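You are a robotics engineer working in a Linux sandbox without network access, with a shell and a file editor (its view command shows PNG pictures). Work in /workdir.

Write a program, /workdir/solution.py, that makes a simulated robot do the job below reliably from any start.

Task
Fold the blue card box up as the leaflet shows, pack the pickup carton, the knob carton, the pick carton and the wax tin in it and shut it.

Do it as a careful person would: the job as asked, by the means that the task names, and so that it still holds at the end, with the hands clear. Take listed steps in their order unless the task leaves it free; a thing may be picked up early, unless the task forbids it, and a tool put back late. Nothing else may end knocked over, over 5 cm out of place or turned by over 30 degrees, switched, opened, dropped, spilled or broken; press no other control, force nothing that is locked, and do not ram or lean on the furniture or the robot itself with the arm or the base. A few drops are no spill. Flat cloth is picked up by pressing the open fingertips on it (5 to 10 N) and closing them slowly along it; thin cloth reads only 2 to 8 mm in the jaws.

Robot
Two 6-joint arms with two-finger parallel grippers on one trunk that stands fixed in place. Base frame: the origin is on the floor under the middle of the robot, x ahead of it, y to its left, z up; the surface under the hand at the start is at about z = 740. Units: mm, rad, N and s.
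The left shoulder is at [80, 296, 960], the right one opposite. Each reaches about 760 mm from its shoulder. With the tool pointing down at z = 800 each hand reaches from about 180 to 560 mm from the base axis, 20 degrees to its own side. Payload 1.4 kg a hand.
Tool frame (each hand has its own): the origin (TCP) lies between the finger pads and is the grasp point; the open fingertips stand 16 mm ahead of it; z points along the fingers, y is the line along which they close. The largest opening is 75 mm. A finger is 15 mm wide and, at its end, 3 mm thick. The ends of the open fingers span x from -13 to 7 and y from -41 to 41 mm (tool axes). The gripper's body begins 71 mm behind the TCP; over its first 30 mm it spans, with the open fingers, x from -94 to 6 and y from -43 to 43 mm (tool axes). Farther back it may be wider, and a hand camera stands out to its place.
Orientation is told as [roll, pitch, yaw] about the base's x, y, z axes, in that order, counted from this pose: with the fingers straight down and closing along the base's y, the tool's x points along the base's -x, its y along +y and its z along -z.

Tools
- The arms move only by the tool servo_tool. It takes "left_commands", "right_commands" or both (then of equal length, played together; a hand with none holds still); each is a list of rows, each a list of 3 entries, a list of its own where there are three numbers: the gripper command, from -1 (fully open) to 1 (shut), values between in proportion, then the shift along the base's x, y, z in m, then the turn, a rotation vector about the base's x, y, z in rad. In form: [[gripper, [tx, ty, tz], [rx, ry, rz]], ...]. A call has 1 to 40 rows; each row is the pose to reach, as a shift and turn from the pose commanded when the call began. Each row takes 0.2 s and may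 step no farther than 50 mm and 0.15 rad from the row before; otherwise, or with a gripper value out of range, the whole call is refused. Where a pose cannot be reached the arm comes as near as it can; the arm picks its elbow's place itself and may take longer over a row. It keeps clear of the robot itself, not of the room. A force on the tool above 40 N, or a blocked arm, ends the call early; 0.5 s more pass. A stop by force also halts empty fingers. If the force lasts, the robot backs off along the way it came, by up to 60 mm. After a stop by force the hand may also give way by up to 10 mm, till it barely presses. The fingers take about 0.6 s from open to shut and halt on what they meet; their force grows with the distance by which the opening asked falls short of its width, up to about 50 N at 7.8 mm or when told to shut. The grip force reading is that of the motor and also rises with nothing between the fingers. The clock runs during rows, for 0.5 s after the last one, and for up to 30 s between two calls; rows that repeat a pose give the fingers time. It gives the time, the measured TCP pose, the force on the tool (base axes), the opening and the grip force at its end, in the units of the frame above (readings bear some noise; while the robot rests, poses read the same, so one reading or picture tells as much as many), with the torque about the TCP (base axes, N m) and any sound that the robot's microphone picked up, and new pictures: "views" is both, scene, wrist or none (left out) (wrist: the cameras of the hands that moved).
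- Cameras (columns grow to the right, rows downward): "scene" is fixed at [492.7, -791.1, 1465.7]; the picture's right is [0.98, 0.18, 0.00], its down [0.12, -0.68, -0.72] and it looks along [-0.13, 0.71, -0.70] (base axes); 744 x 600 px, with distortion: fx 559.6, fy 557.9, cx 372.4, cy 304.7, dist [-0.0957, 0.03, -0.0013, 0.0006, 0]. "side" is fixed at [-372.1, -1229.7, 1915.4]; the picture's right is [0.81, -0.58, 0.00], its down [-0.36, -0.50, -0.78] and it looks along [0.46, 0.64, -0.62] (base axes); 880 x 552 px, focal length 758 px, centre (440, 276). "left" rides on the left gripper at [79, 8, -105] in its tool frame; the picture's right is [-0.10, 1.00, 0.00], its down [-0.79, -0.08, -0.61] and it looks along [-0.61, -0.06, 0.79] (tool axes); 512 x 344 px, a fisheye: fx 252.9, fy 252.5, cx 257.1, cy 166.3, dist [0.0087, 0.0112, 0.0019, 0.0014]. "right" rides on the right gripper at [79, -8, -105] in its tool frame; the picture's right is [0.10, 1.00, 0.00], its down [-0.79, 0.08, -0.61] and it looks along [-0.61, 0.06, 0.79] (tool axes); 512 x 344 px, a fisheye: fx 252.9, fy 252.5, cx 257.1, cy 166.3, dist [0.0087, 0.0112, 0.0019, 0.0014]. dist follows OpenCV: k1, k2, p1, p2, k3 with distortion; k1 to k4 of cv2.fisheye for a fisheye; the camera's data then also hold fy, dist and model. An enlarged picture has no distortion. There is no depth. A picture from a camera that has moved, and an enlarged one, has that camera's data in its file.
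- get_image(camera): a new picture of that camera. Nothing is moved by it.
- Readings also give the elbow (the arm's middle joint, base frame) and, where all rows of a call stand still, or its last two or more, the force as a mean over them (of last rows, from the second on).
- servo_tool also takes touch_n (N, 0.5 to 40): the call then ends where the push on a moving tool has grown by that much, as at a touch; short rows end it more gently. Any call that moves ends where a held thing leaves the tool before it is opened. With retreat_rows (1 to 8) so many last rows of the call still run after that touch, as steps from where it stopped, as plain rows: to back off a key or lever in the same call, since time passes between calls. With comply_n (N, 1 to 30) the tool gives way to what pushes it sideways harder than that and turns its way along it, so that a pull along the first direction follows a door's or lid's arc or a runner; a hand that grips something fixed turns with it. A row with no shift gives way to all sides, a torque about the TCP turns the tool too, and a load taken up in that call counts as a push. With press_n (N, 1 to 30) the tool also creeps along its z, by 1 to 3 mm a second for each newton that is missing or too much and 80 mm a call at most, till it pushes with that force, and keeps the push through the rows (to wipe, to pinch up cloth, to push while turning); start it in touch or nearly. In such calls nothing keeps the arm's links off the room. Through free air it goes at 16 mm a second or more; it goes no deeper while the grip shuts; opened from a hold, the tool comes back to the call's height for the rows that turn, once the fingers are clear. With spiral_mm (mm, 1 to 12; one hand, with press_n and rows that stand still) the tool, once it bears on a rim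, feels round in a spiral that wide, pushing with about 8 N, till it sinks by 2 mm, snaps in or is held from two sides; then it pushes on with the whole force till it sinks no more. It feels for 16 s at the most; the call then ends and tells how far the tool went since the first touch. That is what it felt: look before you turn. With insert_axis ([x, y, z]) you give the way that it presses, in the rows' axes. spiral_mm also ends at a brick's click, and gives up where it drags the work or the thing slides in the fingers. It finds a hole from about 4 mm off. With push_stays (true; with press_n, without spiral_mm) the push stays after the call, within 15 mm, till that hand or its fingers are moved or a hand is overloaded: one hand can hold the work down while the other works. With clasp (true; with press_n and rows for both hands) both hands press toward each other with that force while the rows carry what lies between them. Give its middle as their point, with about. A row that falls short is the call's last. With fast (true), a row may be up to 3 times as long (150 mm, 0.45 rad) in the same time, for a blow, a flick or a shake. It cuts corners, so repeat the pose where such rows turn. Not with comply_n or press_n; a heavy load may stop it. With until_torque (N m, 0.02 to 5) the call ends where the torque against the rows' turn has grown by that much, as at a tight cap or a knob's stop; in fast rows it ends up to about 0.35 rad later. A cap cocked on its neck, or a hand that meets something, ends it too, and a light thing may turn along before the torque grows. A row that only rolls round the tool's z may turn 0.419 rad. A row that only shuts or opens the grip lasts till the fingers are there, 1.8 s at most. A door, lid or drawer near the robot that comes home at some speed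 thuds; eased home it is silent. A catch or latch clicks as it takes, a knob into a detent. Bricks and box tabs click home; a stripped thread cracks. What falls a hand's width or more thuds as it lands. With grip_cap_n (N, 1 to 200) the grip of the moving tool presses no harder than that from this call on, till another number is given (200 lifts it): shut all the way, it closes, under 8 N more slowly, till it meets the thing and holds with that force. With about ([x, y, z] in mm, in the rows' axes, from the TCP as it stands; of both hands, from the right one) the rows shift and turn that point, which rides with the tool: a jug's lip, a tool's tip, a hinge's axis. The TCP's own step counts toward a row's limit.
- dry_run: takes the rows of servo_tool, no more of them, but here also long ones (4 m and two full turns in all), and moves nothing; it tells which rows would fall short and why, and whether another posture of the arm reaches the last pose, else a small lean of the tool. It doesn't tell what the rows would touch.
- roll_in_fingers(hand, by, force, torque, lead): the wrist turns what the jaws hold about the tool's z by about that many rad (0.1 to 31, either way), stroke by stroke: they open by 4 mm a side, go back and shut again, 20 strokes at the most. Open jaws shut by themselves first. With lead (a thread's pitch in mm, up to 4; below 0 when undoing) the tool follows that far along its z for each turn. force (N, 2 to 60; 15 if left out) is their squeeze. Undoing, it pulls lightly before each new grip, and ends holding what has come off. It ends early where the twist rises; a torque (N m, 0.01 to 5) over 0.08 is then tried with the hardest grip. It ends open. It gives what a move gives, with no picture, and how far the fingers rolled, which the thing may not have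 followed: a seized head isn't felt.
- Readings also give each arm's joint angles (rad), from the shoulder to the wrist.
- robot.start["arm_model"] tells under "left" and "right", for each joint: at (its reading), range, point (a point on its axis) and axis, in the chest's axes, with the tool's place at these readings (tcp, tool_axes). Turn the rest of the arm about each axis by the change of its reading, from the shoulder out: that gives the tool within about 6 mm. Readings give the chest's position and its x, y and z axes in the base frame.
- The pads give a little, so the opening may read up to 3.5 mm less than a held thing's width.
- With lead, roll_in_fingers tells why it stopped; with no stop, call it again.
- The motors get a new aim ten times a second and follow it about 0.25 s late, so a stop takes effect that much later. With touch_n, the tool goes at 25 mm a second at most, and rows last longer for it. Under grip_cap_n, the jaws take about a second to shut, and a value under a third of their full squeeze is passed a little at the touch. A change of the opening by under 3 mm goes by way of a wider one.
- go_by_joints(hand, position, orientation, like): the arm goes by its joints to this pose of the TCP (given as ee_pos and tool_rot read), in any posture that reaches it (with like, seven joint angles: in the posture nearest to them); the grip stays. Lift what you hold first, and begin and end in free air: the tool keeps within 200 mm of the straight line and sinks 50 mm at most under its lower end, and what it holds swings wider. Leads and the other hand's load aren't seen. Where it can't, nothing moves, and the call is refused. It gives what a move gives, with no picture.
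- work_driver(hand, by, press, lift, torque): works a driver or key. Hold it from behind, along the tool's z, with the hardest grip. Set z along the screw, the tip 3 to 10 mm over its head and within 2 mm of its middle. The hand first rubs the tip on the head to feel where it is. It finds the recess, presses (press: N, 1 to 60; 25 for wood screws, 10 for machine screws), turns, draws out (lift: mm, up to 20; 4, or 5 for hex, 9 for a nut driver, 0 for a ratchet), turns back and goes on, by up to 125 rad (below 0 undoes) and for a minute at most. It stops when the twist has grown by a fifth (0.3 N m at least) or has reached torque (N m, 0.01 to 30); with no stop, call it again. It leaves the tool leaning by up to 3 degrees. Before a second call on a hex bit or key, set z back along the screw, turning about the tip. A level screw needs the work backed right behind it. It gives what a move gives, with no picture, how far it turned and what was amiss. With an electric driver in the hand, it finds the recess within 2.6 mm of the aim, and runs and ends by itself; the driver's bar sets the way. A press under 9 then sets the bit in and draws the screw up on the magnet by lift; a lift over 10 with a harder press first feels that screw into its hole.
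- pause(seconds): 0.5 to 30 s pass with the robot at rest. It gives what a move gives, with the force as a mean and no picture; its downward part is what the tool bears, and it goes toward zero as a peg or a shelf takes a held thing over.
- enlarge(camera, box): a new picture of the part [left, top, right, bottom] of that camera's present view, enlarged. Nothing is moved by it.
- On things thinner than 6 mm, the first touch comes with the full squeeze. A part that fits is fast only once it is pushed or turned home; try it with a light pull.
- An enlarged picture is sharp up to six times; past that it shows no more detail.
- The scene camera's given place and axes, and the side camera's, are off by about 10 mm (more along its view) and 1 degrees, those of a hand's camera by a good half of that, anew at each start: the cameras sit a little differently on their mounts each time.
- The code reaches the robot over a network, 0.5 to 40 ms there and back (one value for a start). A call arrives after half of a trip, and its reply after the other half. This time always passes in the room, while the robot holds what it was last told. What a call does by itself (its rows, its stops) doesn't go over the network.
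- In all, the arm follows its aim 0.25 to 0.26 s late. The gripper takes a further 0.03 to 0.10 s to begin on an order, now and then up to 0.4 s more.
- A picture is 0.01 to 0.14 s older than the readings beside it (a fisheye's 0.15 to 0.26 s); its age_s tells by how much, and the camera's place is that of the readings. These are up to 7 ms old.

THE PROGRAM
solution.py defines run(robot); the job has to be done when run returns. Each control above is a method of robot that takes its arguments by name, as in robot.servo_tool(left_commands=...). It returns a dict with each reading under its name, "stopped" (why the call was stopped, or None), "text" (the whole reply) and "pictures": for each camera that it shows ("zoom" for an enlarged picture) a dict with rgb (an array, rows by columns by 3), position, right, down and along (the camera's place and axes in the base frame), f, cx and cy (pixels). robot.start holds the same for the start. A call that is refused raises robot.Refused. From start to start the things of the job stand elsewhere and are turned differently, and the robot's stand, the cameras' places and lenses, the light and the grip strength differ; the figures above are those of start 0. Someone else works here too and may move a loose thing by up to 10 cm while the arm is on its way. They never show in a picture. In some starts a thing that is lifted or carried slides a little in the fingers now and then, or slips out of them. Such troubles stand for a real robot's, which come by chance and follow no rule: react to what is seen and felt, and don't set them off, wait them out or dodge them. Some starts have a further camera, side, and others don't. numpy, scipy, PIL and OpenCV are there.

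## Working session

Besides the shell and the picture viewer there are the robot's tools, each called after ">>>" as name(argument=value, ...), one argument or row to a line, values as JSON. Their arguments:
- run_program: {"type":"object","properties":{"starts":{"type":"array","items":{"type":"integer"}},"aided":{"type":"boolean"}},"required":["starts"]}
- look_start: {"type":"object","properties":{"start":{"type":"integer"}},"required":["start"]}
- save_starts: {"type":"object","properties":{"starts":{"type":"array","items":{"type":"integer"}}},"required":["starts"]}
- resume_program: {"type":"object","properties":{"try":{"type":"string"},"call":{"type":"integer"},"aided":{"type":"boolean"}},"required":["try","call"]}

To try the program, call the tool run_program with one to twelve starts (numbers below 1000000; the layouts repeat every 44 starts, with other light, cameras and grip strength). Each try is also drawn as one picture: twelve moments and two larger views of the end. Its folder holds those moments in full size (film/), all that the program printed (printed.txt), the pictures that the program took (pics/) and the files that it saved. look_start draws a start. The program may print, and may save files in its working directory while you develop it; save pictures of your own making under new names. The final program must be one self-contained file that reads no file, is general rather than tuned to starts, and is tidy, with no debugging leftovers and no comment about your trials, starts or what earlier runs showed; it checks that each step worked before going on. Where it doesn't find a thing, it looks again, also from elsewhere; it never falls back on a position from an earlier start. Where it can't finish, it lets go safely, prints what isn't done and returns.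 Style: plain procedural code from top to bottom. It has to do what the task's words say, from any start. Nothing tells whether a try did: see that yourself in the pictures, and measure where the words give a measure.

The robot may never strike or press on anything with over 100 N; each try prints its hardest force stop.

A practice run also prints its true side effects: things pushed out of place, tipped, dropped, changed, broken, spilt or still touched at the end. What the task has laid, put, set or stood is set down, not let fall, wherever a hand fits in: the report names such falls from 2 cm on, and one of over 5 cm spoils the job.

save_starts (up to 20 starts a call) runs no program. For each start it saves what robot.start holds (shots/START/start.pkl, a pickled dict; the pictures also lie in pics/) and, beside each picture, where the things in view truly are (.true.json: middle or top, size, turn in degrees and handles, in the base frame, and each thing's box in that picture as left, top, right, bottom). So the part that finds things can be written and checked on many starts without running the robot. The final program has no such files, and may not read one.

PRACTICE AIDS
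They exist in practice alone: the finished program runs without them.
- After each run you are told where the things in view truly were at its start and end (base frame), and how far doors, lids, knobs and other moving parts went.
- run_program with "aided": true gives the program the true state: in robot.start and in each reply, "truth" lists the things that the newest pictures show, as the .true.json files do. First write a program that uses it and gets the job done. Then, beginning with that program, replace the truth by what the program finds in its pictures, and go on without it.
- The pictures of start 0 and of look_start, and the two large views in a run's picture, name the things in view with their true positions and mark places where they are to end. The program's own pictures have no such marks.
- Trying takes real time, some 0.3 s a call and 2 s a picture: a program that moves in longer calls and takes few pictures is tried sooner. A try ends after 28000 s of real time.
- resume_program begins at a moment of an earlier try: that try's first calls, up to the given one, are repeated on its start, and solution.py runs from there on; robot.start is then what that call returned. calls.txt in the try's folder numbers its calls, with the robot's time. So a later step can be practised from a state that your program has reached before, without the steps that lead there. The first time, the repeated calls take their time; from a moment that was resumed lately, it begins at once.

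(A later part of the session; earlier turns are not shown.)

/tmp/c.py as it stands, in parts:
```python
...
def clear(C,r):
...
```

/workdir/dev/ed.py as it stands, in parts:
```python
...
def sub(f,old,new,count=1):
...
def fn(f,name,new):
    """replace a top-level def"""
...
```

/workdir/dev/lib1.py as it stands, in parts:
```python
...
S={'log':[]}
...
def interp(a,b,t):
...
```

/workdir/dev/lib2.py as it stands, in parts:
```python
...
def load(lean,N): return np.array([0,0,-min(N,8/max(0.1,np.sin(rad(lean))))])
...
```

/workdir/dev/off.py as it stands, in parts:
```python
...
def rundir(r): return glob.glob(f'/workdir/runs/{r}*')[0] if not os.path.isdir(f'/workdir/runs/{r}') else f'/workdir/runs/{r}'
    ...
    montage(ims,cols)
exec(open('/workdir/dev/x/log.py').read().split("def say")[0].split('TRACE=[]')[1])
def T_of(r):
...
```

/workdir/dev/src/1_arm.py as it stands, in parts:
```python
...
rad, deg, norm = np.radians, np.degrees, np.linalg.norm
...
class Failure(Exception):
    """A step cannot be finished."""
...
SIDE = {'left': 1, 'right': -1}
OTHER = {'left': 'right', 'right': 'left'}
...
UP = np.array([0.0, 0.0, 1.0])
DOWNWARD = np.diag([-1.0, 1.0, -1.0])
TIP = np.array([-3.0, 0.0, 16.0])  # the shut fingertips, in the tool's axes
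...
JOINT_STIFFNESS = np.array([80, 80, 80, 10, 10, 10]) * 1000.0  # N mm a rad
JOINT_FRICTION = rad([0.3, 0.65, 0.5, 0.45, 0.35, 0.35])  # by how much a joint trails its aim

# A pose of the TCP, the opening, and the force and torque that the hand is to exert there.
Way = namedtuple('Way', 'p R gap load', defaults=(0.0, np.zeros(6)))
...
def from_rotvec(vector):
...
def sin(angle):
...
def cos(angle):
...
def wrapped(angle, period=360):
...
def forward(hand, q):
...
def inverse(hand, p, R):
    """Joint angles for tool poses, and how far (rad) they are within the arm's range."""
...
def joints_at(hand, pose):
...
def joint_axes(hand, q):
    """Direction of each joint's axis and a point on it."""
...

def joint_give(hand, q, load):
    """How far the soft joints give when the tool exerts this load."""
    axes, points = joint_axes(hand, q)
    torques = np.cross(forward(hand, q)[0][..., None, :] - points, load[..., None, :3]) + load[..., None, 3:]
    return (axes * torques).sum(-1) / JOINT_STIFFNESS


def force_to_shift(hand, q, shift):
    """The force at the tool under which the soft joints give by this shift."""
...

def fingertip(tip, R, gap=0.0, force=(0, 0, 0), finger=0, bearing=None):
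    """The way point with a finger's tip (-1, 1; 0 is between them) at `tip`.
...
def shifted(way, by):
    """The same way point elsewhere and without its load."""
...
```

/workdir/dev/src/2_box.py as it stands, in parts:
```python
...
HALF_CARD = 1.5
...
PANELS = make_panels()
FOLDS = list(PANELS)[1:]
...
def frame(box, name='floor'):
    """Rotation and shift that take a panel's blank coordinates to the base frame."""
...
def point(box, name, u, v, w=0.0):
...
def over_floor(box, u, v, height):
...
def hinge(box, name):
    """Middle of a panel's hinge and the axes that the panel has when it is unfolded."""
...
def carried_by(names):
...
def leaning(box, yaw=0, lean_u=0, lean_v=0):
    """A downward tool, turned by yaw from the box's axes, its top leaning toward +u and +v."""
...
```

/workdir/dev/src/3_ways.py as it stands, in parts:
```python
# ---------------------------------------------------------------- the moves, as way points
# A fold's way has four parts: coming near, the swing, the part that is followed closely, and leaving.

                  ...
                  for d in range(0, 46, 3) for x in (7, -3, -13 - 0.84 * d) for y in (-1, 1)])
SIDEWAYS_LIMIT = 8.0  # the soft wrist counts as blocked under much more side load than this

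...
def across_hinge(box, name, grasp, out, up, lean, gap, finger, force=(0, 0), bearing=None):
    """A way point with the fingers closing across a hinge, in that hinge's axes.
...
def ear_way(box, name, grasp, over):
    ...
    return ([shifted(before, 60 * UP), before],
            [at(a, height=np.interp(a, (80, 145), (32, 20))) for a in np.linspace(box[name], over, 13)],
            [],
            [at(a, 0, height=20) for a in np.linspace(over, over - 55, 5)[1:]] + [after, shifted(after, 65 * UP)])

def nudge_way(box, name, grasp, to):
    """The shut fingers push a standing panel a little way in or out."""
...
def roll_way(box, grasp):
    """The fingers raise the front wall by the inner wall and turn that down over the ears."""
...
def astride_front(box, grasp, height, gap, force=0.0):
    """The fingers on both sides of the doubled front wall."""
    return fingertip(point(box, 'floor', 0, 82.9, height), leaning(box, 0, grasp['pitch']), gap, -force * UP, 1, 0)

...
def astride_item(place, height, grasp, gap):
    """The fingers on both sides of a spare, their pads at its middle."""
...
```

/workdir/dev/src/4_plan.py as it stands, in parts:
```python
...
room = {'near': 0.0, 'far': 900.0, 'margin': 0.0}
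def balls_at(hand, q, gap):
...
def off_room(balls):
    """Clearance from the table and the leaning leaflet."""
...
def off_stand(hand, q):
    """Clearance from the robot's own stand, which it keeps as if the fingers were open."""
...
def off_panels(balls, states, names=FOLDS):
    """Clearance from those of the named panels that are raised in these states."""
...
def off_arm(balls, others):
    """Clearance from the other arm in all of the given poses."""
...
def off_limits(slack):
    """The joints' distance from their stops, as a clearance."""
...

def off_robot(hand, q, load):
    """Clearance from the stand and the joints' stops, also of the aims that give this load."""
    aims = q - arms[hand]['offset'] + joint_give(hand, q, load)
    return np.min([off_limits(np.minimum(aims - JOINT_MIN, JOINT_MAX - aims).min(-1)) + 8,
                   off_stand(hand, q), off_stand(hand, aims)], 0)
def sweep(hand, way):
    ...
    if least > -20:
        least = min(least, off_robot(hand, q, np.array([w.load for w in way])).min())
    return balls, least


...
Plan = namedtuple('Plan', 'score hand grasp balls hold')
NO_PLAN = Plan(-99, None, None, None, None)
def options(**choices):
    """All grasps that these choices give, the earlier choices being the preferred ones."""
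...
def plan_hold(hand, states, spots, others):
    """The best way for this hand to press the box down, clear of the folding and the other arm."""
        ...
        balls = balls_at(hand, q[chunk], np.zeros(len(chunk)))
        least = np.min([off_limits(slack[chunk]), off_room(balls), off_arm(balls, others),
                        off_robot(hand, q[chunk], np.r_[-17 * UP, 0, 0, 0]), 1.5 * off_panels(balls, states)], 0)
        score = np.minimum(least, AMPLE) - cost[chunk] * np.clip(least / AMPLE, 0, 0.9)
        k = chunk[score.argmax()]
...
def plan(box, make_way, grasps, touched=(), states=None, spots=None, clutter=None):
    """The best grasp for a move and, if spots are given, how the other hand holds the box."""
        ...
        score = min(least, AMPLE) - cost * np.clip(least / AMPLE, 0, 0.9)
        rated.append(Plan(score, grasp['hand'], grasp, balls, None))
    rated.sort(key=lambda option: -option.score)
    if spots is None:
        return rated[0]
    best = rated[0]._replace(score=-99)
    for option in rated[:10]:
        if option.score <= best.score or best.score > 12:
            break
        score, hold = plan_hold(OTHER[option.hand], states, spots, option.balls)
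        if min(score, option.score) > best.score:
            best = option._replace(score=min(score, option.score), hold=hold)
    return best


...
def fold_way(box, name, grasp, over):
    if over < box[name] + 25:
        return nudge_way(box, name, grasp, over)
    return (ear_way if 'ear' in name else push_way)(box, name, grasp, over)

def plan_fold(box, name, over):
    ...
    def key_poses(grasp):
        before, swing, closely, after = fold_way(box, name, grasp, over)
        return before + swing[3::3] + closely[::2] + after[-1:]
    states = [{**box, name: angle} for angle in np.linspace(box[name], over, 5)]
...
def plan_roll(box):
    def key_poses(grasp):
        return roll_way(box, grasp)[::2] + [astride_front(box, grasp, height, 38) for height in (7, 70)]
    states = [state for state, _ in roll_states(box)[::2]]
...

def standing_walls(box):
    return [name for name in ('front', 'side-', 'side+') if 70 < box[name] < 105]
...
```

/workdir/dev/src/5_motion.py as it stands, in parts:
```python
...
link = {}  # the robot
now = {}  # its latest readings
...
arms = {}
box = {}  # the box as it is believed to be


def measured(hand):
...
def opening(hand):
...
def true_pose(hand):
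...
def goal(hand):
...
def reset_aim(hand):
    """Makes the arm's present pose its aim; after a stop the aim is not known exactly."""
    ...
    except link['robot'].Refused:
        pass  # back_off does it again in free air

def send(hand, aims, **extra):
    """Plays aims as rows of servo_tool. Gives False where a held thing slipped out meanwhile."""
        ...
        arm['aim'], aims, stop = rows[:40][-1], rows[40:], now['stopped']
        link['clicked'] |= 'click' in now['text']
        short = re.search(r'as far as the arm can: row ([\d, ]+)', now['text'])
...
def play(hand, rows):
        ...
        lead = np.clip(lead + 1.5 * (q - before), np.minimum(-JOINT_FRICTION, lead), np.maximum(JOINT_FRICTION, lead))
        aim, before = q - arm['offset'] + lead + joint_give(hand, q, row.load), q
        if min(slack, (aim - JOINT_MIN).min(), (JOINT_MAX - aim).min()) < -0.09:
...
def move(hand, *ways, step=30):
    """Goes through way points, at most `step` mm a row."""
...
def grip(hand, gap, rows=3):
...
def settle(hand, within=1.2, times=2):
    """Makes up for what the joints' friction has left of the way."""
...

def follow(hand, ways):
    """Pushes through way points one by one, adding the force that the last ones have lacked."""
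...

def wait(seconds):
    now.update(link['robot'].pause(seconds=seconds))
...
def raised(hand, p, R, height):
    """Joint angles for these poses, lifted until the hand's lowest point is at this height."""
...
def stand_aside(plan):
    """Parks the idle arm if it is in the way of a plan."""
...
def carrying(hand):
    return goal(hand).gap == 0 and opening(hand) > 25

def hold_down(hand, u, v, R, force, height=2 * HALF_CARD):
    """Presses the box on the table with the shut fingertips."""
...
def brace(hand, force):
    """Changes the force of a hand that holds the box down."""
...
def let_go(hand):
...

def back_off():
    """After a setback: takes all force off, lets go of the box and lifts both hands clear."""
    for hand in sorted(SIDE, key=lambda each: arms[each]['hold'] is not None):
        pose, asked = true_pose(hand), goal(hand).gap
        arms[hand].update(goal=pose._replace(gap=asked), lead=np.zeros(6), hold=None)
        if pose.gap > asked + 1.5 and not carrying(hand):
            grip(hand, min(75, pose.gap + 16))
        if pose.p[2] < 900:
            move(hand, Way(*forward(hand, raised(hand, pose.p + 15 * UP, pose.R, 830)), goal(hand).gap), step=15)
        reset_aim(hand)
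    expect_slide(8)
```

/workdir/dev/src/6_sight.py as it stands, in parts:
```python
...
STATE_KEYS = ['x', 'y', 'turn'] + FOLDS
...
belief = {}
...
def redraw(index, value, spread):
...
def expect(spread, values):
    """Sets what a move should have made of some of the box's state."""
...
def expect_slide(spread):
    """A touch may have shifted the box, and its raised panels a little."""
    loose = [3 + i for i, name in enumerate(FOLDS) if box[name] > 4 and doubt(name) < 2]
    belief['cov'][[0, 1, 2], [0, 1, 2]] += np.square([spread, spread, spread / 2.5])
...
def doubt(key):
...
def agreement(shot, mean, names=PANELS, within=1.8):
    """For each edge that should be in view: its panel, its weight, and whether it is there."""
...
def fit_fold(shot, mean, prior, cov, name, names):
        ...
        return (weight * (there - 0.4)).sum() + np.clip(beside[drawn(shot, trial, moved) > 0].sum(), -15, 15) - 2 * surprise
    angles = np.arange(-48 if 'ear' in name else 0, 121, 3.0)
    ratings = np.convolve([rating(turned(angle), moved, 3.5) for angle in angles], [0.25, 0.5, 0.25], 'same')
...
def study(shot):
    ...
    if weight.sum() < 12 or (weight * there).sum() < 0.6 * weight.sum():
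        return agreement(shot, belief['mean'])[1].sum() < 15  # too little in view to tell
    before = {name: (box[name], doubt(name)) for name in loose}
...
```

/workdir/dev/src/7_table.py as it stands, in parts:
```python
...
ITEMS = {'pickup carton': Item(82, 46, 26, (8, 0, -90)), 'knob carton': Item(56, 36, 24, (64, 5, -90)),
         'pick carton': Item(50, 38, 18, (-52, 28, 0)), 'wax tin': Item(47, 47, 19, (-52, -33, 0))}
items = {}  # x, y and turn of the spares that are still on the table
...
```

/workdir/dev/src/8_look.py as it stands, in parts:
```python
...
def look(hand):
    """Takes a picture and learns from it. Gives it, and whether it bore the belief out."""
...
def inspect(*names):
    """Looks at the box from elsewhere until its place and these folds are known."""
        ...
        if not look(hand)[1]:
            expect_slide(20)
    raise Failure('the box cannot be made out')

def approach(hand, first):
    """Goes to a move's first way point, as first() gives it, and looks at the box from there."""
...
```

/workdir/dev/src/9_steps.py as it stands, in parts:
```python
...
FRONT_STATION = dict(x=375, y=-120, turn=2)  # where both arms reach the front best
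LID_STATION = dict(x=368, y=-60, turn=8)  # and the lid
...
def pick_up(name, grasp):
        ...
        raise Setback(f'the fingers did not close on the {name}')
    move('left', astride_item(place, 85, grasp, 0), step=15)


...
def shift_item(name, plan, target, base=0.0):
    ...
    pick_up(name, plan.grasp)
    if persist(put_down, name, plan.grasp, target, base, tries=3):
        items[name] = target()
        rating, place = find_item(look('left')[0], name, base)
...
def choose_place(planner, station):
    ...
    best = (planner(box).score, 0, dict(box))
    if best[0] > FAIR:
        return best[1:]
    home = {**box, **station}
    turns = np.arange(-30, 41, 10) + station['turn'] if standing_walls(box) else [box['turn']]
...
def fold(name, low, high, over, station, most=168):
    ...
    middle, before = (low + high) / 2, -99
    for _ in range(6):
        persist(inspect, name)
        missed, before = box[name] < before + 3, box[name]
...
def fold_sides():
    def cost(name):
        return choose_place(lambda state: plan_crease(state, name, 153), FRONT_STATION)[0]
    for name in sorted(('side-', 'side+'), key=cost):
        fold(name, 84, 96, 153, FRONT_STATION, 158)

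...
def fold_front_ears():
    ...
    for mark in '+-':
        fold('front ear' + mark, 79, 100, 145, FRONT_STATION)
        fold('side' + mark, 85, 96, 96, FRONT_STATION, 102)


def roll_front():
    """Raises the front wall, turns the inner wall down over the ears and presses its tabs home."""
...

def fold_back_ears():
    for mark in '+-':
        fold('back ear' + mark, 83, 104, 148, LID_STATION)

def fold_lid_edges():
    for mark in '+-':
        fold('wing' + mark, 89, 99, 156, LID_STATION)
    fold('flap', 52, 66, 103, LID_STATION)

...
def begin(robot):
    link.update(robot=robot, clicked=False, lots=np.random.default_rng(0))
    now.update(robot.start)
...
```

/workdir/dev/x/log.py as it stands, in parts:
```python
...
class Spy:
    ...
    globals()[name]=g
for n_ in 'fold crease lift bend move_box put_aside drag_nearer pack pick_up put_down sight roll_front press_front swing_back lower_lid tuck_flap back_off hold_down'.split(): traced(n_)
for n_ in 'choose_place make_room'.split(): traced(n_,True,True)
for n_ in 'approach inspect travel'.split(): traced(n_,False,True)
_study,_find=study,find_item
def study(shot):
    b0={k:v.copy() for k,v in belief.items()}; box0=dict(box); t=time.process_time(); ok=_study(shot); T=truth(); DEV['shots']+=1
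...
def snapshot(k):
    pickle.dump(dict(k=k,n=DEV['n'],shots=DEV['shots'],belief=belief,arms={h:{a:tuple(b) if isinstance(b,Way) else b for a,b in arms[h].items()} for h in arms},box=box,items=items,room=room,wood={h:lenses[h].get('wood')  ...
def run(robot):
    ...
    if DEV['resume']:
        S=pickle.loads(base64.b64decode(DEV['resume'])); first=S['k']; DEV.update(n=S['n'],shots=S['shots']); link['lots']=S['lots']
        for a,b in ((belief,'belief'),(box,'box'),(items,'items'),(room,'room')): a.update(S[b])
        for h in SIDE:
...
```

View /tmp/m.png

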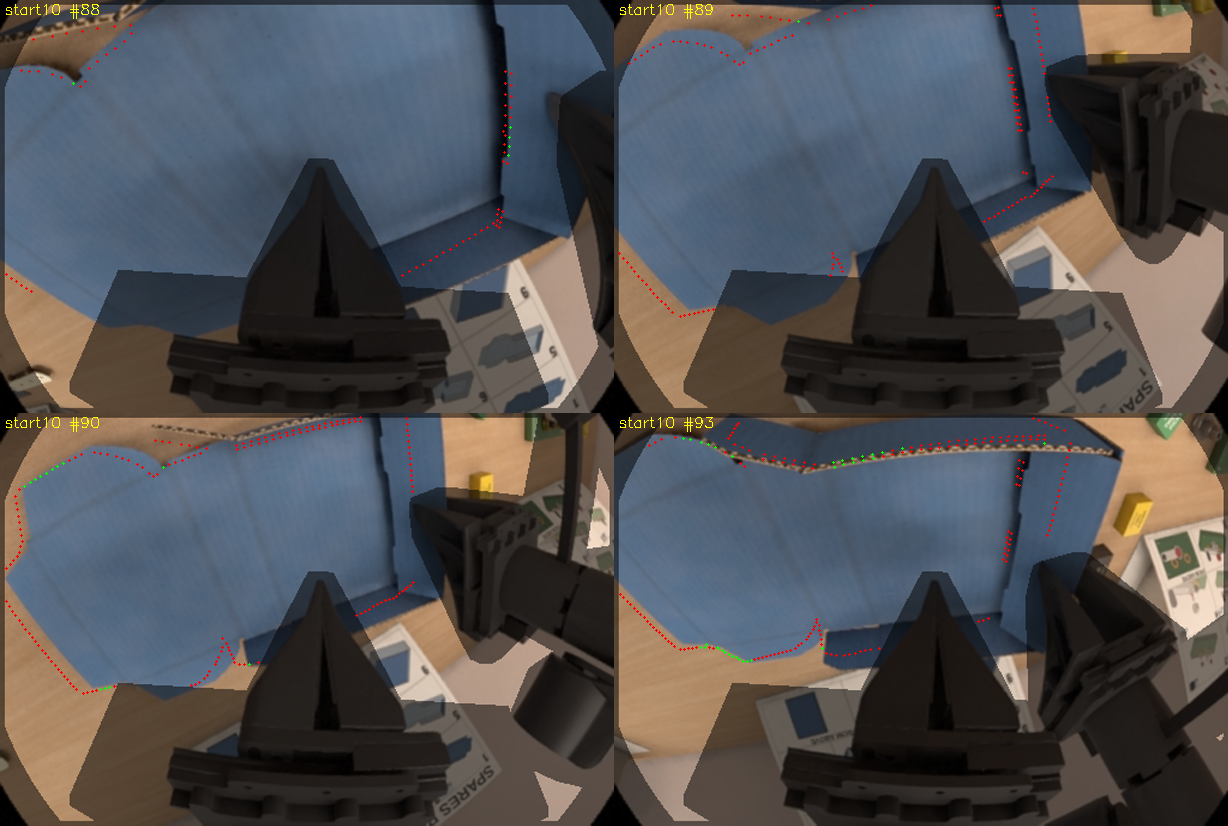

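```bash
cd /workdir/dev; cp -r src /tmp/src_091; cat ed.py; cat > /tmp/p.py <<'E'
exec(open('/workdir/dev/ed.py').read())
# --- arm
fn('1_arm','joint_give','''def joint_give(hand, q, load):
    """How far the soft joints give when the tool exerts this load, or as much of it as they bear."""
    axes, points = joint_axes(hand, q)
    torques = np.cross(forward(hand, q)[0][..., None, :] - points, load[..., None, :3]) + load[..., None, 3:]
    give = (axes * torques).sum(-1) / JOINT_STIFFNESS
    turn = norm((axes * give[..., None]).sum(-2), axis=-1, keepdims=True)
    return give * MOST_GIVE / np.maximum(turn, MOST_GIVE)
''')
sub('1_arm','''# by how much a joint trails its aim
''','''# by how much a joint trails its aim
MOST_GIVE = rad(18)  # with the tool turned much farther off its aim, the arm counts as blocked
''')
s=open('/workdir/dev/src/1_arm.py').read(); a=s.index('def force_to_shift'); b=s.index('def fingertip'); open('/workdir/dev/src/1_arm.py','w').write(s[:a]+s[b:])
# --- ways
sub('3_ways',"# A fold's way has four parts: coming near, the swing, the part that is followed closely, and leaving.","# A fold's way has four parts: coming near, the swing, the overbend, and leaving.")
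sub('3_ways',"SIDEWAYS_LIMIT = 8.0  # the soft wrist counts as blocked under much more side load than this","SIDEWAYS_LIMIT = 8.0  # the side load that the soft wrist bears well")
fn('3_ways','push_way','''def crease_moment(name, angle):
    """What it takes (N mm) to bend a crease this far for the first time."""
    return {'side': 4.5, 'wing': 3.4, 'flap': 2.6}[name.rstrip('+-')] * (0.38 * angle + 5.6)


def on_face(box, name, grasp, angle, effort=1.0, added=0.0, lagging=0.0):
    """The outer finger on a panel that is bent past upright, pushing about square to it."""
    r = PANELS[name].width - np.interp(angle, (90, 120), (15, 12))
    force, facing = effort * crease_moment(name, angle) / r + added, angle - lagging + np.interp(angle, (100, 135), (0, 10))
    up = r * sin(angle) - HALF_CARD * cos(angle) + 8 * abs(sin(grasp['pitch']))  # the fingertip's lower corner leads
    return across_hinge(box, name, grasp, r * cos(angle) + HALF_CARD * sin(angle), up, 0, 30, 1,
                        (-force * sin(facing), force * cos(facing)))


def push_way(box, name, grasp, over):
    """The outer finger takes a raised panel's edge and bends it over to `over` degrees."""
    width, start = PANELS[name].width, np.clip(box[name], 3, 88)
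    overlap = np.clip(width * sin(start) - 2, 4, 13)

    def at(angle, effort=1.0, clear=0.0, up=0.0):
        c, s, early = cos(angle), sin(angle), np.interp(angle, (30, 75), (1, 0))
        force = effort * crease_moment(name, min(angle, (angle - start + 4.4) / 0.38)) / width
        high = width * s - HALF_CARD * c - np.interp(angle, (75, 90), (overlap, overlap + 2)) + 8 * abs(sin(grasp['pitch']))
        return across_hinge(box, name, grasp, width * c + HALF_CARD * s + clear, high + up, np.interp(angle, (60, 90), (-8, 0)),
                            np.interp(angle, (25, 80), (width + 14, 30)), 1,
                            (-5 * effort * early - 1.3 * force * (1 - early), 0.5 * force * early))

    rest = 0.62 * (over - 9) - 12
    return ([at(start, 0, 9, 50), at(start, 0, 9, 4)],
            [at(start, 0, 8), at(start, 0), at(start, 0.5)] + [at(a) for a in np.linspace(start, 88, 11)],
            [on_face(box, name, grasp, a, 1, 5 * (a > 130 and 'side' in name)) for a in np.linspace(88, over, 4)[1:]],
            [on_face(box, name, grasp, a, 0) for a in np.linspace(over, 90, 5)[1:]] + [at(rest, 0), at(rest, 0, 4, 50)])
''')
sub('3_ways',"height=np.interp(a, (80, 145), (32, 20))","height=np.interp(a, (70, 135), (32, 16))")
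sub('3_ways',"[at(a, 0, height=20) for","[at(a, 0, height=18) for")
fn('3_ways','nudge_way','''def seat_way(box, mark, grasp):
    """The shut fingers press on a folded front ear's top edge, which sets its side wall upright."""
    side, u = 'side' + mark, 153.5 if mark == '+' else -153.5
    return [fingertip(point({**box, side: angle}, 'front ear' + mark, u, 106) + above * UP,
                      leaning(box, grasp['yaw'], grasp['pitch']), 0, -down * UP)
            for angle, above, down in ((box[side], 45, 0), (box[side], 9, 0), (box[side], -2, 2), (91, -2, 8), (88, 4, 0), (88, 45, 0))]
''')
sub('3_ways',"gap, -force * UP, 1, 0)","gap, -force * UP, 1, -1)")
# --- plan
sub('4_plan','''def off_robot(hand, q, load):
    """Clearance from the stand and the joints' stops, also of the aims that give this load."""
    aims = q - arms[hand]['offset'] + joint_give(hand, q, load)
''','''def aims_for(hand, q, load):
    """The joint angles to ask for, so that the arm stands at q and exerts this load."""
    return q - arms[hand]['offset'] + joint_give(hand, q, load)


def off_robot(hand, q, aims):
    """Clearance from the stand and the joints' stops, of the arm and of its aims."""
''')
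sub('4_plan',"off_robot(hand, q, np.array([w.load for w in way])).min())\n    return balls, least\n",'''off_robot(hand, q, aims_for(hand, q, np.array([w.load for w in way]))).min())
    return balls, least


def claimed(hand, way):
    """The balls of the arm along a way, and of its aims where it pushes: the other arm must keep off both."""
    q = np.array([joints_at(hand, w) for w in way])
    loads, gaps = np.array([w.load for w in way]), np.array([w.gap for w in way])
    pushing = norm(loads[:, :3], axis=1) > 3
    return balls_at(hand, np.vstack([q, aims_for(hand, q, loads)[pushing]]), np.r_[gaps, gaps[pushing]])
''')
sub('4_plan','''        least = np.min([off_limits(slack[chunk]), off_room(balls), off_arm(balls, others),
                        off_robot(hand, q[chunk], np.r_[-17 * UP, 0, 0, 0]), 1.5 * off_panels(balls, states)], 0)
''','''        aims = aims_for(hand, q[chunk], np.r_[-15 * UP, 0, 0, 0])
        least = np.min([off_limits(slack[chunk]), off_room(balls), off_robot(hand, q[chunk], aims), 1.5 * off_panels(balls, states)], 0)
        for pose in (q[chunk], aims):
            fair = least > max(best[0], -15)
            if fair.any():
                least[fair] = np.minimum(least[fair], off_arm(balls_at(hand, pose[fair], np.zeros(fair.sum())), others) + 4 * (pose is aims))
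''')
sub('4_plan','''        rated.append(Plan(score, grasp['hand'], grasp, balls, None))
    rated.sort(key=lambda option: -option.score)
    if spots is None:
        return rated[0]
    best = rated[0]._replace(score=-99)
    for option in rated[:10]:
        if option.score <= best.score or best.score > 12:
            break
        score, hold = plan_hold(OTHER[option.hand], states, spots, option.balls)
        if min(score, option.score) > best.score:
            best = option._replace(score=min(score, option.score), hold=hold)
    return best
''','''        rated.append((score, grasp))
    best = NO_PLAN
    for score, grasp in sorted(rated, key=lambda option: -option[0])[:10]:
        if best is not NO_PLAN and (score <= best.score or best.score > 12):
            break
        balls, hold = claimed(grasp['hand'], make_way(grasp)), None
        if spots is not None:
            held, hold = plan_hold(OTHER[grasp['hand']], states, spots, balls)
            score = min(score, held)
        if best is NO_PLAN or score > best.score:
            best = Plan(score, grasp['hand'], grasp, balls, hold)
    return best
''')
sub('4_plan','''    if over < box[name] + 25:
        return nudge_way(box, name, grasp, over)
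''','')
sub('4_plan','''        before, swing, closely, after = fold_way(box, name, grasp, over)
        return before + swing[3::3] + closely[::2] + after[-1:]''','''        before, swing, overbend, after = fold_way(box, name, grasp, over)
        return before + swing[3::3] + overbend + after[-1:]''')
sub('4_plan','''[astride_front(box, grasp, height, 38) for height in (7, 70)]''','''[astride_front(box, grasp, 19, 31, 12), astride_front(box, grasp, 70, 38)]''')
sub('4_plan','''def standing_walls''','''def plan_seat(box, mark):
    grasps = options(hand=('left', 'right'), yaw=(90, -90, 55, -55, 125, -125), pitch=(0, -12, 12, -24))
    return plan(box, lambda grasp: seat_way(box, mark, grasp)[::3], grasps, ['side' + mark])


def standing_walls''')
# --- motion
s=open('/workdir/dev/src/5_motion.py').read(); a=s.index('def follow'); b=s.index('def wait'); open('/workdir/dev/src/5_motion.py','w').write(s[:a]+s[b:])
sub('5_motion',"        link['clicked'] |= 'click' in now['text']","        link['clicks'] += now['text'].count('click')")
sub('5_motion',"aim, before = q - arm['offset'] + lead + joint_give(hand, q, row.load), q","aim, before = aims_for(hand, q, row.load) + lead, q")
sub('5_motion',"    return goal(hand).gap == 0 and opening(hand) > 25","    return hand == 'left' and link['laden'] and goal(hand).gap == 0 and opening(hand) > 25")
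sub('5_motion',"box = {}  # the box as it is believed to be\n","box = {}  # the box as it is believed to be\nlocked = []  # the folds that the tabs hold\n")
fn('5_motion','back_off','''def back_off():
    """After a setback: takes all force off, lets go of the box and lifts both hands clear."""
    order = sorted(SIDE, key=lambda each: arms[each]['hold'] is not None)
    for hand in order:
        pose, asked = true_pose(hand), goal(hand).gap
        arms[hand].update(goal=pose._replace(gap=asked), lead=np.zeros(6), hold=None)
        opened = min(75, pose.gap + 16) if pose.gap > 42 else 75
        grip(hand, opened if pose.gap > 3 and not carrying(hand) else asked, 4)
    for hand in order + order[:1]:
        pose = true_pose(hand)
        if pose.p[2] < 842:
            arms[hand]['goal'] = pose._replace(gap=goal(hand).gap)
            try:
                move(hand, Way(*forward(hand, raised(hand, pose.p + 15 * UP, pose.R, 830)), goal(hand).gap), step=15)
            except Setback:
                arms[hand]['goal'] = true_pose(hand)._replace(gap=goal(hand).gap)  # the other hand has to go first
    for hand in order:
        reset_aim(hand)
    expect_slide(8)
''')
# --- sight
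sub('6_sight',"if box[name] > 4 and doubt(name) < 2]","if box[name] > 4 and doubt(name) < 2 and name not in locked]")
sub('6_sight',"angles = np.arange(-48 if 'ear' in name else 0, 121, 3.0)","angles = np.arange(-51 if 'ear' in name else 0, 136 if name == 'inner' else 121, 3.0)")
sub('6_sight',"        return agreement(shot, belief['mean'])[1].sum() < 15  # too little in view to tell","""        _, weight, near = agreement(shot, belief['mean'], within=5)
        return weight.sum() < 15 or weight.sum() < 60 and (weight * near).sum() > 0.7 * weight.sum()  # too little in view to tell""")
sub('8_look','''    for _ in range(6):
        unknown =''','''    misses = 0
    for _ in range(8):
        unknown =''')
sub('8_look','''            expect_slide(20)
''','''            misses += 1
            expect_slide(20)
            if misses == 2:
                expect(12, {name: box[name] for name in FOLDS if abs(box[name]) > 8 and name not in locked + ['top']})
''')
# --- steps
sub('9_steps',"    move('left', astride_item(place, 85, grasp, 0), step=15)\n","    link['laden'] = True\n    move('left', astride_item(place, 85, grasp, 0), step=15)\n")
sub('9_steps','''    if persist(put_down, name, plan.grasp, target, base, tries=3):
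''','''    arrived = persist(put_down, name, plan.grasp, target, base, tries=3)
    link['laden'] = False
    if arrived:
''')
sub('9_steps',"link.update(robot=robot, clicked=False,","link.update(robot=robot, clicks=0, laden=False,")
sub('9_steps','''    if best[0] > FAIR:
        return best[1:]
    home''','''    if best[0] > 2 * FAIR:
        return best[1:]
    home''')
fn('9_steps','bend','''def overbend(hand, name, grasp, over):
    """Pushes an upright panel on to `over` degrees, harder wherever it stalls."""
    origin, axes = hinge(box, name)

    def reached():
        pose = true_pose(hand)
        _, out, up = (pose.p + pose.R @ (TIP + [0, grasp['flip'] * pose.gap / 2, 0]) - origin) @ axes
        up -= 8 * abs(sin(grasp['pitch']))
        return wrapped(deg(np.arctan2(up, out) + HALF_CARD / np.hypot(out, up)) - 90) + 90
    angle, added = np.clip(reached(), 80, over), 0.0
    for _ in range(16):
        aim = min(angle + 14, over + 2)
        move(hand, on_face(box, name, grasp, aim, 0.8, added, (aim - angle) / 2), step=8)
        before, angle = angle, max(reached(), 80)
        if angle > over - 3 or added > 14:
            return
        if angle - before < 0.4 * (aim - before):
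            added += 1.7 if 'side' in name and angle > 125 else 0.8


def bend(name, over, station):
    """One hand holds the box down while the other bends a panel to `over` degrees."""
    best = make_room(lambda state: plan_fold(state, name, over), station)
    hand, holder, ear = best.hand, OTHER[best.hand], 'ear' in name
    (u, v), R = best.hold
    hold_down(holder, u, v, R, 14 if ear else 18)
    approach(hand, lambda: fold_way(box, name, best.grasp, over)[0][0])
    before, swing, _, after = fold_way(box, name, best.grasp, over)
    if not ear:
        brace(holder, goal(holder).load[:3] + 2.5 * hinge(box, name)[1][:, 1])
    move(hand, *before)
    settle(hand, 1.5)
    expect(15, {name: 0.62 * (over - 9)})
    if ear:
        expect(5, {PANELS[name].parent: box[PANELS[name].parent]})
        move(hand, *swing, step=12)
        settle(hand, 0, 3)
    else:
        expect(15, {other: -20 for other in carried_by([name]) if 'ear' in other})  # the card under them bends the ears outward
        move(hand, *swing, step=7)
        overbend(hand, name, best.grasp, over)
    wait(3.5)
    move(hand, *after, step=15)
    let_go(holder)
    look(hand)
    inspect(name)
''')
fn('9_steps','fold','''def fold(name, least, over, most, station):
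    """Folds a panel until it stays at `least` degrees, overbending it to between `over` and `most` degrees."""
    before = -99
    for _ in range(6):
        persist(inspect, name)
        missed, before = box[name] < before + 3, box[name]
        if before >= least:
            return
        if 'ear' not in name:
            crease(name, over, station, 18 if missed else 9)
        persist(bend, name, over, station)
        if box[name] > least - 6 and over == most:
            return
        if box[name] > 0.75 * least:
            over = min(most, over + max(5, (least + 4 - box[name]) / 0.62))
    if box[name] < least - 8:
        raise Failure(f'the {name} stays at {box[name]:.0f} degrees')
''')
sub('9_steps',"plan_crease(state, name, 153), FRONT","plan_crease(state, name, 157), FRONT")
sub('9_steps',"fold(name, 84, 96, 153, FRONT_STATION, 158)","fold(name, 86, 157, 164, FRONT_STATION)")
sub('9_steps','''        fold('front ear' + mark, 79, 100, 145, FRONT_STATION)
        fold('side' + mark, 85, 96, 96, FRONT_STATION, 102)
''','''        fold('front ear' + mark, 78, 145, 158, FRONT_STATION)
''')
sub('9_steps',"fold('back ear' + mark, 83, 104, 148, LID_STATION)","fold('back ear' + mark, 83, 150, 162, LID_STATION)")
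sub('9_steps',"fold('wing' + mark, 89, 99, 156, LID_STATION)","fold('wing' + mark, 89, 158, 168, LID_STATION)")
sub('9_steps',"fold('flap', 52, 66, 103, LID_STATION)","fold('flap', 52, 103, 115, LID_STATION)")
s=open('/workdir/dev/src/9_steps.py').read(); a=s.index('def roll_front'); b=s.index('def fold_back_ears')
new='''def seat(mark):
    """Sets a side wall upright, so that its ear is low enough for the front wall's top to pass."""
    best = plan_seat(box, mark)
    if best.score > 0:
        stand_aside(best)
        approach(best.hand, lambda: seat_way(box, mark, best.grasp)[0])
        way = seat_way(box, mark, best.grasp)
        move(best.hand, way[1])
        settle(best.hand, 1.5, 1)
        expect(3, {'side' + mark: 88})
        move(best.hand, *way[2:4], way[3], step=4)
        move(best.hand, *way[4:], step=15)


def roll_front():
    """Raises the front wall and turns the inner wall down over the ears. Tells whether its tabs caught."""
    best = make_room(plan_front, FRONT_STATION)
    if box['front'] < 10:
        for mark in '+-':
            seat(mark)
    (u, v), R = best.hold
    grasp = best.grasp
    hold_down('right', u, v, R, 14)
    approach('left', lambda: shifted(roll_way(box, grasp)[0], 10 * frame(box)[0][:, 1] + 40 * UP))
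    way, ahead = roll_way(box, grasp), frame(box)[0][:, 1]
    move('left', shifted(way[0], 10 * ahead))
    settle('left', 2, 1)
    expect(20, {'front': 70, 'inner': 60})
    expect(2, {'top': 55})
    move('left', *way[:7], step=10)
    brace('right', 3 * ahead - 18 * UP)
    for pose in way[7:]:
        move('left', pose, step=10)
    move('left', astride_front(box, grasp, 26, 32, 9), step=5)
    for down in (12, 16, 20):
        move('left', astride_front(box, grasp, 18, 32, down), step=4)
        if true_pose('left').p[2] < goal('left').p[2] + 6:
            break
    let_go('right')
    move('right', shifted(goal('right'), 60 * UP - 90 * ahead))
    caught = squeeze_front(grasp) or squeeze_front(grasp)
    grip('left', 75, 4)
    move('left', shifted(goal('left'), 75 * UP))
    return caught


def squeeze_front(grasp):
    """Squeezes the doubled wall and strokes it downward. Tells whether the inner wall then stays."""
    move('left', *(astride_front(box, grasp, 17, gap, down) for gap, down in ((26, 8), (21, 5), (14, 2))), step=3)
    grip('left', 0, 5)
    grip('left', 7.5)
    move('left', astride_front(box, grasp, 10, 7.5, 18), astride_front(box, grasp, 4, 7.5, 24), step=3)
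    grip('left', 11)
    grip('left', 0, 4)
    for gap in (7, 12):
        grip('left', gap)
        wait(0.5)
    move('left', astride_front(box, grasp, 4, 12), step=3)
    return now['left_finger_force'] < 2.5 and opening('left') < 13.5


def press_front(u):
    """Presses on the doubled front wall, so that its tabs go into their slots."""
    def at(height, down=0.0):
        return fingertip(over_floor(box, u, 77, height), leaning(box, 0, -3), 0, -down * UP)
    approach('left', lambda: at(95))
    move('left', at(63))
    settle('left')
    move('left', at(52), step=4)
    for down in (15, 27):
        move('left', at(54, down), step=4)
    move('left', at(56), step=8)
    move('left', at(95))


def lock_front():
    link['clicks'] = 0
    for _ in range(4):
        if persist(roll_front):
            expect(2, {'front': 90, 'top': 80, 'inner': 100, 'front ear+': 90, 'front ear-': 90, 'side+': 90, 'side-': 90})
            for u in (0, 45, -45):
                if u == 0 or link['clicks'] < 2:
                    persist(press_front, u)
            if link['clicks']:
                locked.extend(('front', 'top', 'inner', 'front ear+', 'front ear-', 'side+', 'side-'))
                expect(1, dict.fromkeys(locked, 90))
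                return
    raise Failure('the tabs do not hold')


'''
open('/workdir/dev/src/9_steps.py','w').write(s[:a]+new+s[b:])
E
python3 /tmp/p.py && sed -i "s/roll_front press_front/roll_front seat press_front/; s/for n_ in 'choose_place make_room'.split()/for n_ in 'choose_place make_room squeeze_front'.split()/; s/items=items,room=room,wood/items=items,room=room,locked=locked,wood/; s/        for h in SIDE:\r//" x/log.py && python3 - <<'E'
s=open('/workdir/dev/x/log.py').read()
s=s.replace("link['lots']=S['lots']\n","link['lots']=S['lots']; locked.extend(S.get('locked',[]))\n")
s=s.replace("_study,_find=study,find_item\n","""_study,_find,_over=study,find_item,overbend
def overbend(hand,name,grasp,over):
    n=DEV['n']; _over(hand,name,grasp,over); say('overbend',DEV['n']-n,'calls',f'{norm(goal(hand).load[:3]):.0f}N','true',fmt(truth().get(name)))
""")
open('/workdir/dev/x/log.py','w').write(s)
E
python3 build.py && python3 chk.py; cat mock.py | head -60
```

```text
import re
def sub(f,old,new,count=1):
    p=f'/workdir/dev/src/{f}.py' if f[0].isdigit() else f; s=open(p).read()
    assert s.count(old)>=1,('missing',f,old[:60]); assert count!=1 or s.count(old)==1,('many',f,old[:60])
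    open(p,'w').write(s.replace(old,new))
def fn(f,name,new):
    """replace a top-level def"""
    p=f'/workdir/dev/src/{f}.py'; s=open(p).read()
    m=re.search(rf'^def {name}\(.*?(?=^\S|\Z)',s,re.S|re.M) if False else None
    i=s.index(f'\ndef {name}(')+1; m=re.compile(r'\n\n\n(?=\S)|\n+\Z').search(s,i)
    j=m.start(); new=new.strip('\n')
    open(p,'w').write(s[:i]+new+s[j:] if new else s[:i]+s[m.end():])
unused: ['run'] lines 2369
import sys,pickle,os,numpy as np
from scipy.spatial.transform import Rotation as Rot
R0=np.diag([-1.,1,-1])
class Refused(Exception): pass
class Mock:
    Refused=Refused
    def __init__(s,start):
        s.start=pickle.load(open(f'/workdir/shots/{start}/start.pkl','rb')); s.r=dict(s.start); s.n=0; s.traj=[]
        import json
        s.start['truth']=s.r['truth']=json.load(open(f'/workdir/shots/{start}/pics/000_scene.true.json'))['things']
        s.P={h:(np.array(s.r[h+'_ee_pos']),Rot.from_euler('xyz',s.r[h+'_tool_rot']).as_matrix()@R0) for h in('left','right')}
    def servo_tool(s,**k):
        s.r=dict(s.r); s.n+=1; P0=dict(s.P)
        n=max(len(k.get(h+'_commands',[])) for h in s.P)
        for i in range(n):
          for h in s.P:
            if h+'_commands' not in k: continue
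            g,t,w=k[h+'_commands'][i]; p,R=P0[h][0]+1000*np.array(t),Rot.from_rotvec(w).as_matrix()@P0[h][1]
            assert np.linalg.norm(p-s.P[h][0])<50 and Rot.from_matrix(R@s.P[h][1].T).magnitude()<0.15,'step'
            s.P[h]=(p,R); s.r[h+"_finger_gap"]=(1-g)*37.5; s.r[h+"_finger_force"]=7
            s.r[h+'_ee_pos']=p.round(1).tolist(); s.r[h+'_tool_rot']=Rot.from_matrix(R@R0).as_euler('xyz').tolist()
          s.traj.append((s.n,dict(s.P),{h:s.r[h+'_finger_gap'] for h in s.P}))
        s.r['time']+=0.2*n+0.5; s.r['text']='time'
        return s.r
    def pause(s,seconds): return s.r
    def get_image(s,camera): return s.r
    def enlarge(s,camera,box): return {**s.r,'pictures':{'zoom':s.r['pictures'][camera]}}
if __name__=='__main__':
    src=open('/workdir/solution.py').read(); os.makedirs('/tmp/mock',exist_ok=True); os.chdir('/tmp/mock')
    g={}; exec(src,g); g['show']=lambda *a:None
    m=Mock(int(sys.argv[1]) if len(sys.argv)>1 else 0)
    try: g['run'](m); print('mock ok',m.n,'calls',round(m.r['time']),'s')
    except SystemExit: print('mock FAILED at call',m.n+1)
    k={}; exec(open('/workdir/dev/lib1.py').read()+open('/workdir/dev/coll.py').read(),k)
    bad={}
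    for n,P,_ in m.traj:
        c=k['clearance'](P['left'],P['right']); b=min(k['body_clear'](h,P[h]) for h in P)
        if c<6 or b<10: o=bad.get(n,(99,99)); bad[n]=(min(o[0],round(c)),min(o[1],round(b)))
    print('tight (call: arms, body)',bad)
```

```bash
cd /workdir/dev; cat > mock2.py <<'E'
"""kinematic mock: python3 mock2.py RUN K  -> runs the steps from snapshot K with perfect arms and no vision"""
import sys
exec(open('/workdir/dev/off.py').read())
os.makedirs('/tmp/mock',exist_ok=True); os.chdir('/tmp/mock')
run_,K=sys.argv[1],int(sys.argv[2])
S=pickle.load(open(rundir(run_)+f'/state{K}.pkl','rb'))
_run=run
exec(open('/workdir/dev/x/log.py').read())
LOG=sys.stdout
class Refused(Exception): pass
class Mock:
    Refused=Refused
    def __init__(s):
        s.start=pickle.load(open('/workdir/shots/0/start.pkl','rb')); s.r=dict(s.start); s.r['stopped']=None; s.cpu=time.process_time(); s.held=None
    def put(s,h):
        g=goal(h); p,R=forward(h,joints_at(h,g)-arms[h]['offset'])
        s.r[h+'_ee_pos']=p.tolist(); s.r[h+'_tool_rot']=Rotation.from_matrix(R@DOWNWARD).as_euler('xyz').tolist()
        gap=g.gap
        if h=='left' and gap==0 and s.held: gap=s.held
        s.r[h+'_finger_gap']=gap; s.r[h+'_finger_force']=7 if gap>30 else 0
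    def tick(s,dt):
        c=time.process_time(); s.r['time']+=dt+(c-s.cpu); s.r=dict(s.r,text='click, click' if CTX[-1:]==['press_front'] else ''); s.cpu=time.process_time()
    def servo_tool(s,**k):
        for h in SIDE:
            if h+'_commands' in k:
                rows=k[h+'_commands']; s.tick(0.2*len(rows)+0.5); a=arms[h]['aim']; o=OTHER[h]
                P=np.array([a.p+1000*np.array(r[1]) for r in rows]); R=np.array([from_rotvec(r[2])@a.R for r in rows])
                q,slack=inverse(h,P,R); gaps=np.array([(1-r[0])*37.5 for r in rows]); B=balls_at(h,q,gaps)
                m=room['margin']; room['margin']=0
                c=(off_arm(B,balls_at(o,joints_at(o,arms[o]['aim']),arms[o]['aim'].gap)).min(),off_stand(h,q).min(),deg(slack.min()))
                room['margin']=m
                if c[0]<2 or c[1]<2 or c[2]<0.2: say('TIGHT',h,CTX[-2:],'arm %.0f stand %.0f joint %.1f'%c)
                s.put(h); s.cpu=time.process_time()
        return s.r
    def pause(s,seconds): s.tick(seconds); return s.r
    def go_by_joints(s,**k): s.tick(0.5); return s.r
CTX=[]
def ctx(name):
    f=globals()[name]
    def g(*a,**k):
        CTX.append(name)
        try: return f(*a,**k)
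        finally: CTX.pop()
    g.__name__=name; globals()[name]=g
for n_ in 'lift bend move_box pick_up put_down roll_front seat squeeze_front swing_back lower_lid tuck_flap hold_down travel drag overbend'.split(): ctx(n_)
_pf=press_front
def press_front(*a):
    CTX.append('press_front'); _pf(*a); CTX.pop()
M=Mock()
_pick,_put=pick_up,put_down
def pick_up(name,grasp): M.held=ITEMS[name].width; _pick(name,grasp)
def put_down(*a):
    r=_put(*a); M.held=None; return r
def look(hand):
    send(hand,[arms[hand]['aim']]); M.r['time']+=1
    for i,k in enumerate(STATE_KEYS): redraw(i,box[k],min(doubt(k),1))
    return None,True
def find_item(shot,name,base=0): return 0.9,items[name].copy()
def find_items(*a): return
begin(Spy(M)); link['lots']=S['lots']
for a,b in ((belief,'belief'),(box,'box'),(items,'items'),(room,'room')): a.update(S[b])
locked.extend(S.get('locked',[]))
for h in SIDE:
    arms[h]={a:Way(*b) if a in('goal','aim') else b for a,b in S['arms'][h].items()}; M.put(h)
now.update(M.r); say('near',room['near'],'far',room['far'],fmt(box),*[fmt(p) for p in items.values()])
try:
    for k,(name,step) in enumerate(STEPS):
        if k<K: continue
        say('==',k,name,f'cpu {time.process_time():.0f}'); room['margin']=0.; step()
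    persist(withdraw); say('DONE',f'cpu {time.process_time():.0f}')
except Failure as e: say('FAILED',e)
E
sed -i 's/^def say(\*a): print(f"{DEV\[.n.\]:4d} {now.get(.time.,0):5.0f}",. .\*DEV\[.depth.\]+. ..join(map(str,a)),file=LOG,flush=True)/&/' x/log.py
export OMP_NUM_THREADS=1 OPENBLAS_NUM_THREADS=1
(time python3 mock2.py 091_start0 1 > /tmp/mock0.txt 2>&1) 2>&1 | grep real & (python3 mock2.py 091_start10 1 > /tmp/mock10.txt 2>&1); wait; grep -v -e 'choose_place -> 0' -e ' crease ' -e hold_down /tmp/mock0.txt | sed -E 's/\(375 -120 2\)//; s/\(368 -60 8\)//; s/hand: //; s/ +/ /g' | cut -c1-150
```

```text
real	0m21.685s
 0 0 near 188.0 far 616.0 (353 -100 25) [387. 183. 110.] [240. 148. 147.] [292. 258. 123.] [524. 223. 50.]
 0 0 == 1 the side walls cpu 0
 0 0 fold side- 86 157 164 
 0 0 make_room -> P(14 {right, flip: -1, along: -35, pitch: -3} None) 1s
 0 0 lift side- right {right, flip: -1, along: -35, pitch: -3}
 17 27 bend side- 157 
 17 27 make_room -> P(19 {right, flip: -1, along: -45, pitch: 0} (0, 50)) 1s
 31 53 overbend 5 calls 6N true None
 35 62 fold side+ 86 157 164 
 35 62 make_room -> P(17 {right, flip: 1, along: 0, pitch: 3} None) 1s
 36 67 lift side+ right {right, flip: 1, along: 0, pitch: 3}
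 53 89 bend side+ 157 
 53 89 make_room -> P(15 {left, flip: 1, along: -45, pitch: -22} (0, -50)) 1s
 67 114 overbend 5 calls 6N true None
 71 123 == 2 the front ears cpu 4
 71 123 choose_place -> 1 (390 -120 2) 3s
 71 123 move_box (390 -120 2)
 80 146 make_room -> P(12 {left, pitch: -6} (0, -50)) 4s
 80 146 make_room -> P(21 {right, flip: 1, along: -35, pitch: 3} None) 0s
 80 146 lift inner right {right, flip: 1, along: -35, pitch: 3}
 98 170 fold front ear+ 78 145 158 
 98 170 bend front ear+ 145 
 98 170 make_room -> P(18 {left, yaw: 0, lean: 20, pitch: -30} (0, -50)) 0s
 113 203 fold front ear- 78 145 158 
 113 203 bend front ear- 145 
 113 203 make_room -> P(12 {left, yaw: 0, lean: 20, pitch: 0} (0, -50)) 0s
 128 233 == 3 the front wall cpu 8
 128 233 roll_front
 128 233 make_room -> P(16 {left, pitch: -6} (0, -50)) 0s
 128 233 seat +
 134 249 seat -
 173 310 squeeze_front -> True 0s
 175 312 press_front 0
 177 313 TEXT click, click
 178 314 TEXT click, click
 179 316 TEXT click, click
 180 317 TEXT click, click
 181 319 TEXT click, click
 182 320 TEXT click, click
 183 322 TEXT click, click
 183 323 == 4 the back ears cpu 9
 183 323 fold back ear+ 83 150 162 
 183 323 bend back ear+ 150 
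 183 323 make_room -> P(17 {right, yaw: 0, lean: 20, pitch: -30} (0, 15)) 0s
 198 356 fold back ear- 83 150 162 
 198 356 bend back ear- 150 
 198 356 make_room -> P(13 {right, yaw: 0, lean: 20, pitch: 0} (30, 15)) 1s
 213 388 == 5 the wings and the flap cpu 10
 213 388 fold wing+ 89 158 168 
 213 388 make_room -> P(8 {right, flip: 1, along: 0, pitch: 3} None) 1s
 213 388 lift wing+ right {right, flip: 1, along: 0, pitch: 3}
 231 414 bend wing+ 158 
 231 414 make_room -> P(6 {right, flip: -1, along: 0, pitch: -12} (-60, -155)) 1s
 246 448 overbend 5 calls 5N true None
 250 456 fold wing- 89 158 168 
 250 456 move_box 
 258 475 make_room -> P(14 {right, flip: 1, along: 0, pitch: 3} None) 5s
 259 483 TIGHT left ['travel'] arm -2 stand 70 joint 4.1
 260 488 lift wing- right {right, flip: 1, along: 0, pitch: 3}
 278 513 bend wing- 158 
 278 513 make_room -> P(12 {right, flip: -1, along: 0, pitch: -12} (0, -185)) 3s
 293 547 overbend 5 calls 5N true None
 297 556 fold flap 52 103 115 
 297 556 make_room -> P(19 {right, flip: -1, along: 0, pitch: 3} None) 1s
 298 562 lift flap right {right, flip: -1, along: 0, pitch: 3}
 316 589 bend flap 103 
 316 589 make_room -> P(17 {right, flip: -1, along: 0, pitch: 0} (0, -155)) 1s
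 326 615 overbend 1 calls 3N true None
 330 623 == 6 the back wall cpu 21
 330 623 swing_back
 330 623 make_room -> P(16 None None) 0s
 345 657 == 7 packing cpu 21
 345 657 pack pickup carton
 345 657 pick_up pickup carton {left, yaw: 180, pitch: -12}
 351 669 put_down pickup carton {left, yaw: 180, pitch: -12} . 3
 359 679 pack knob carton
 359 679 put_aside knob carton
 359 679 drag_nearer knob carton .
 359 679 !! Failure the knob carton is out of reach
 359 679 FAILED the knob carton is out of reach
```

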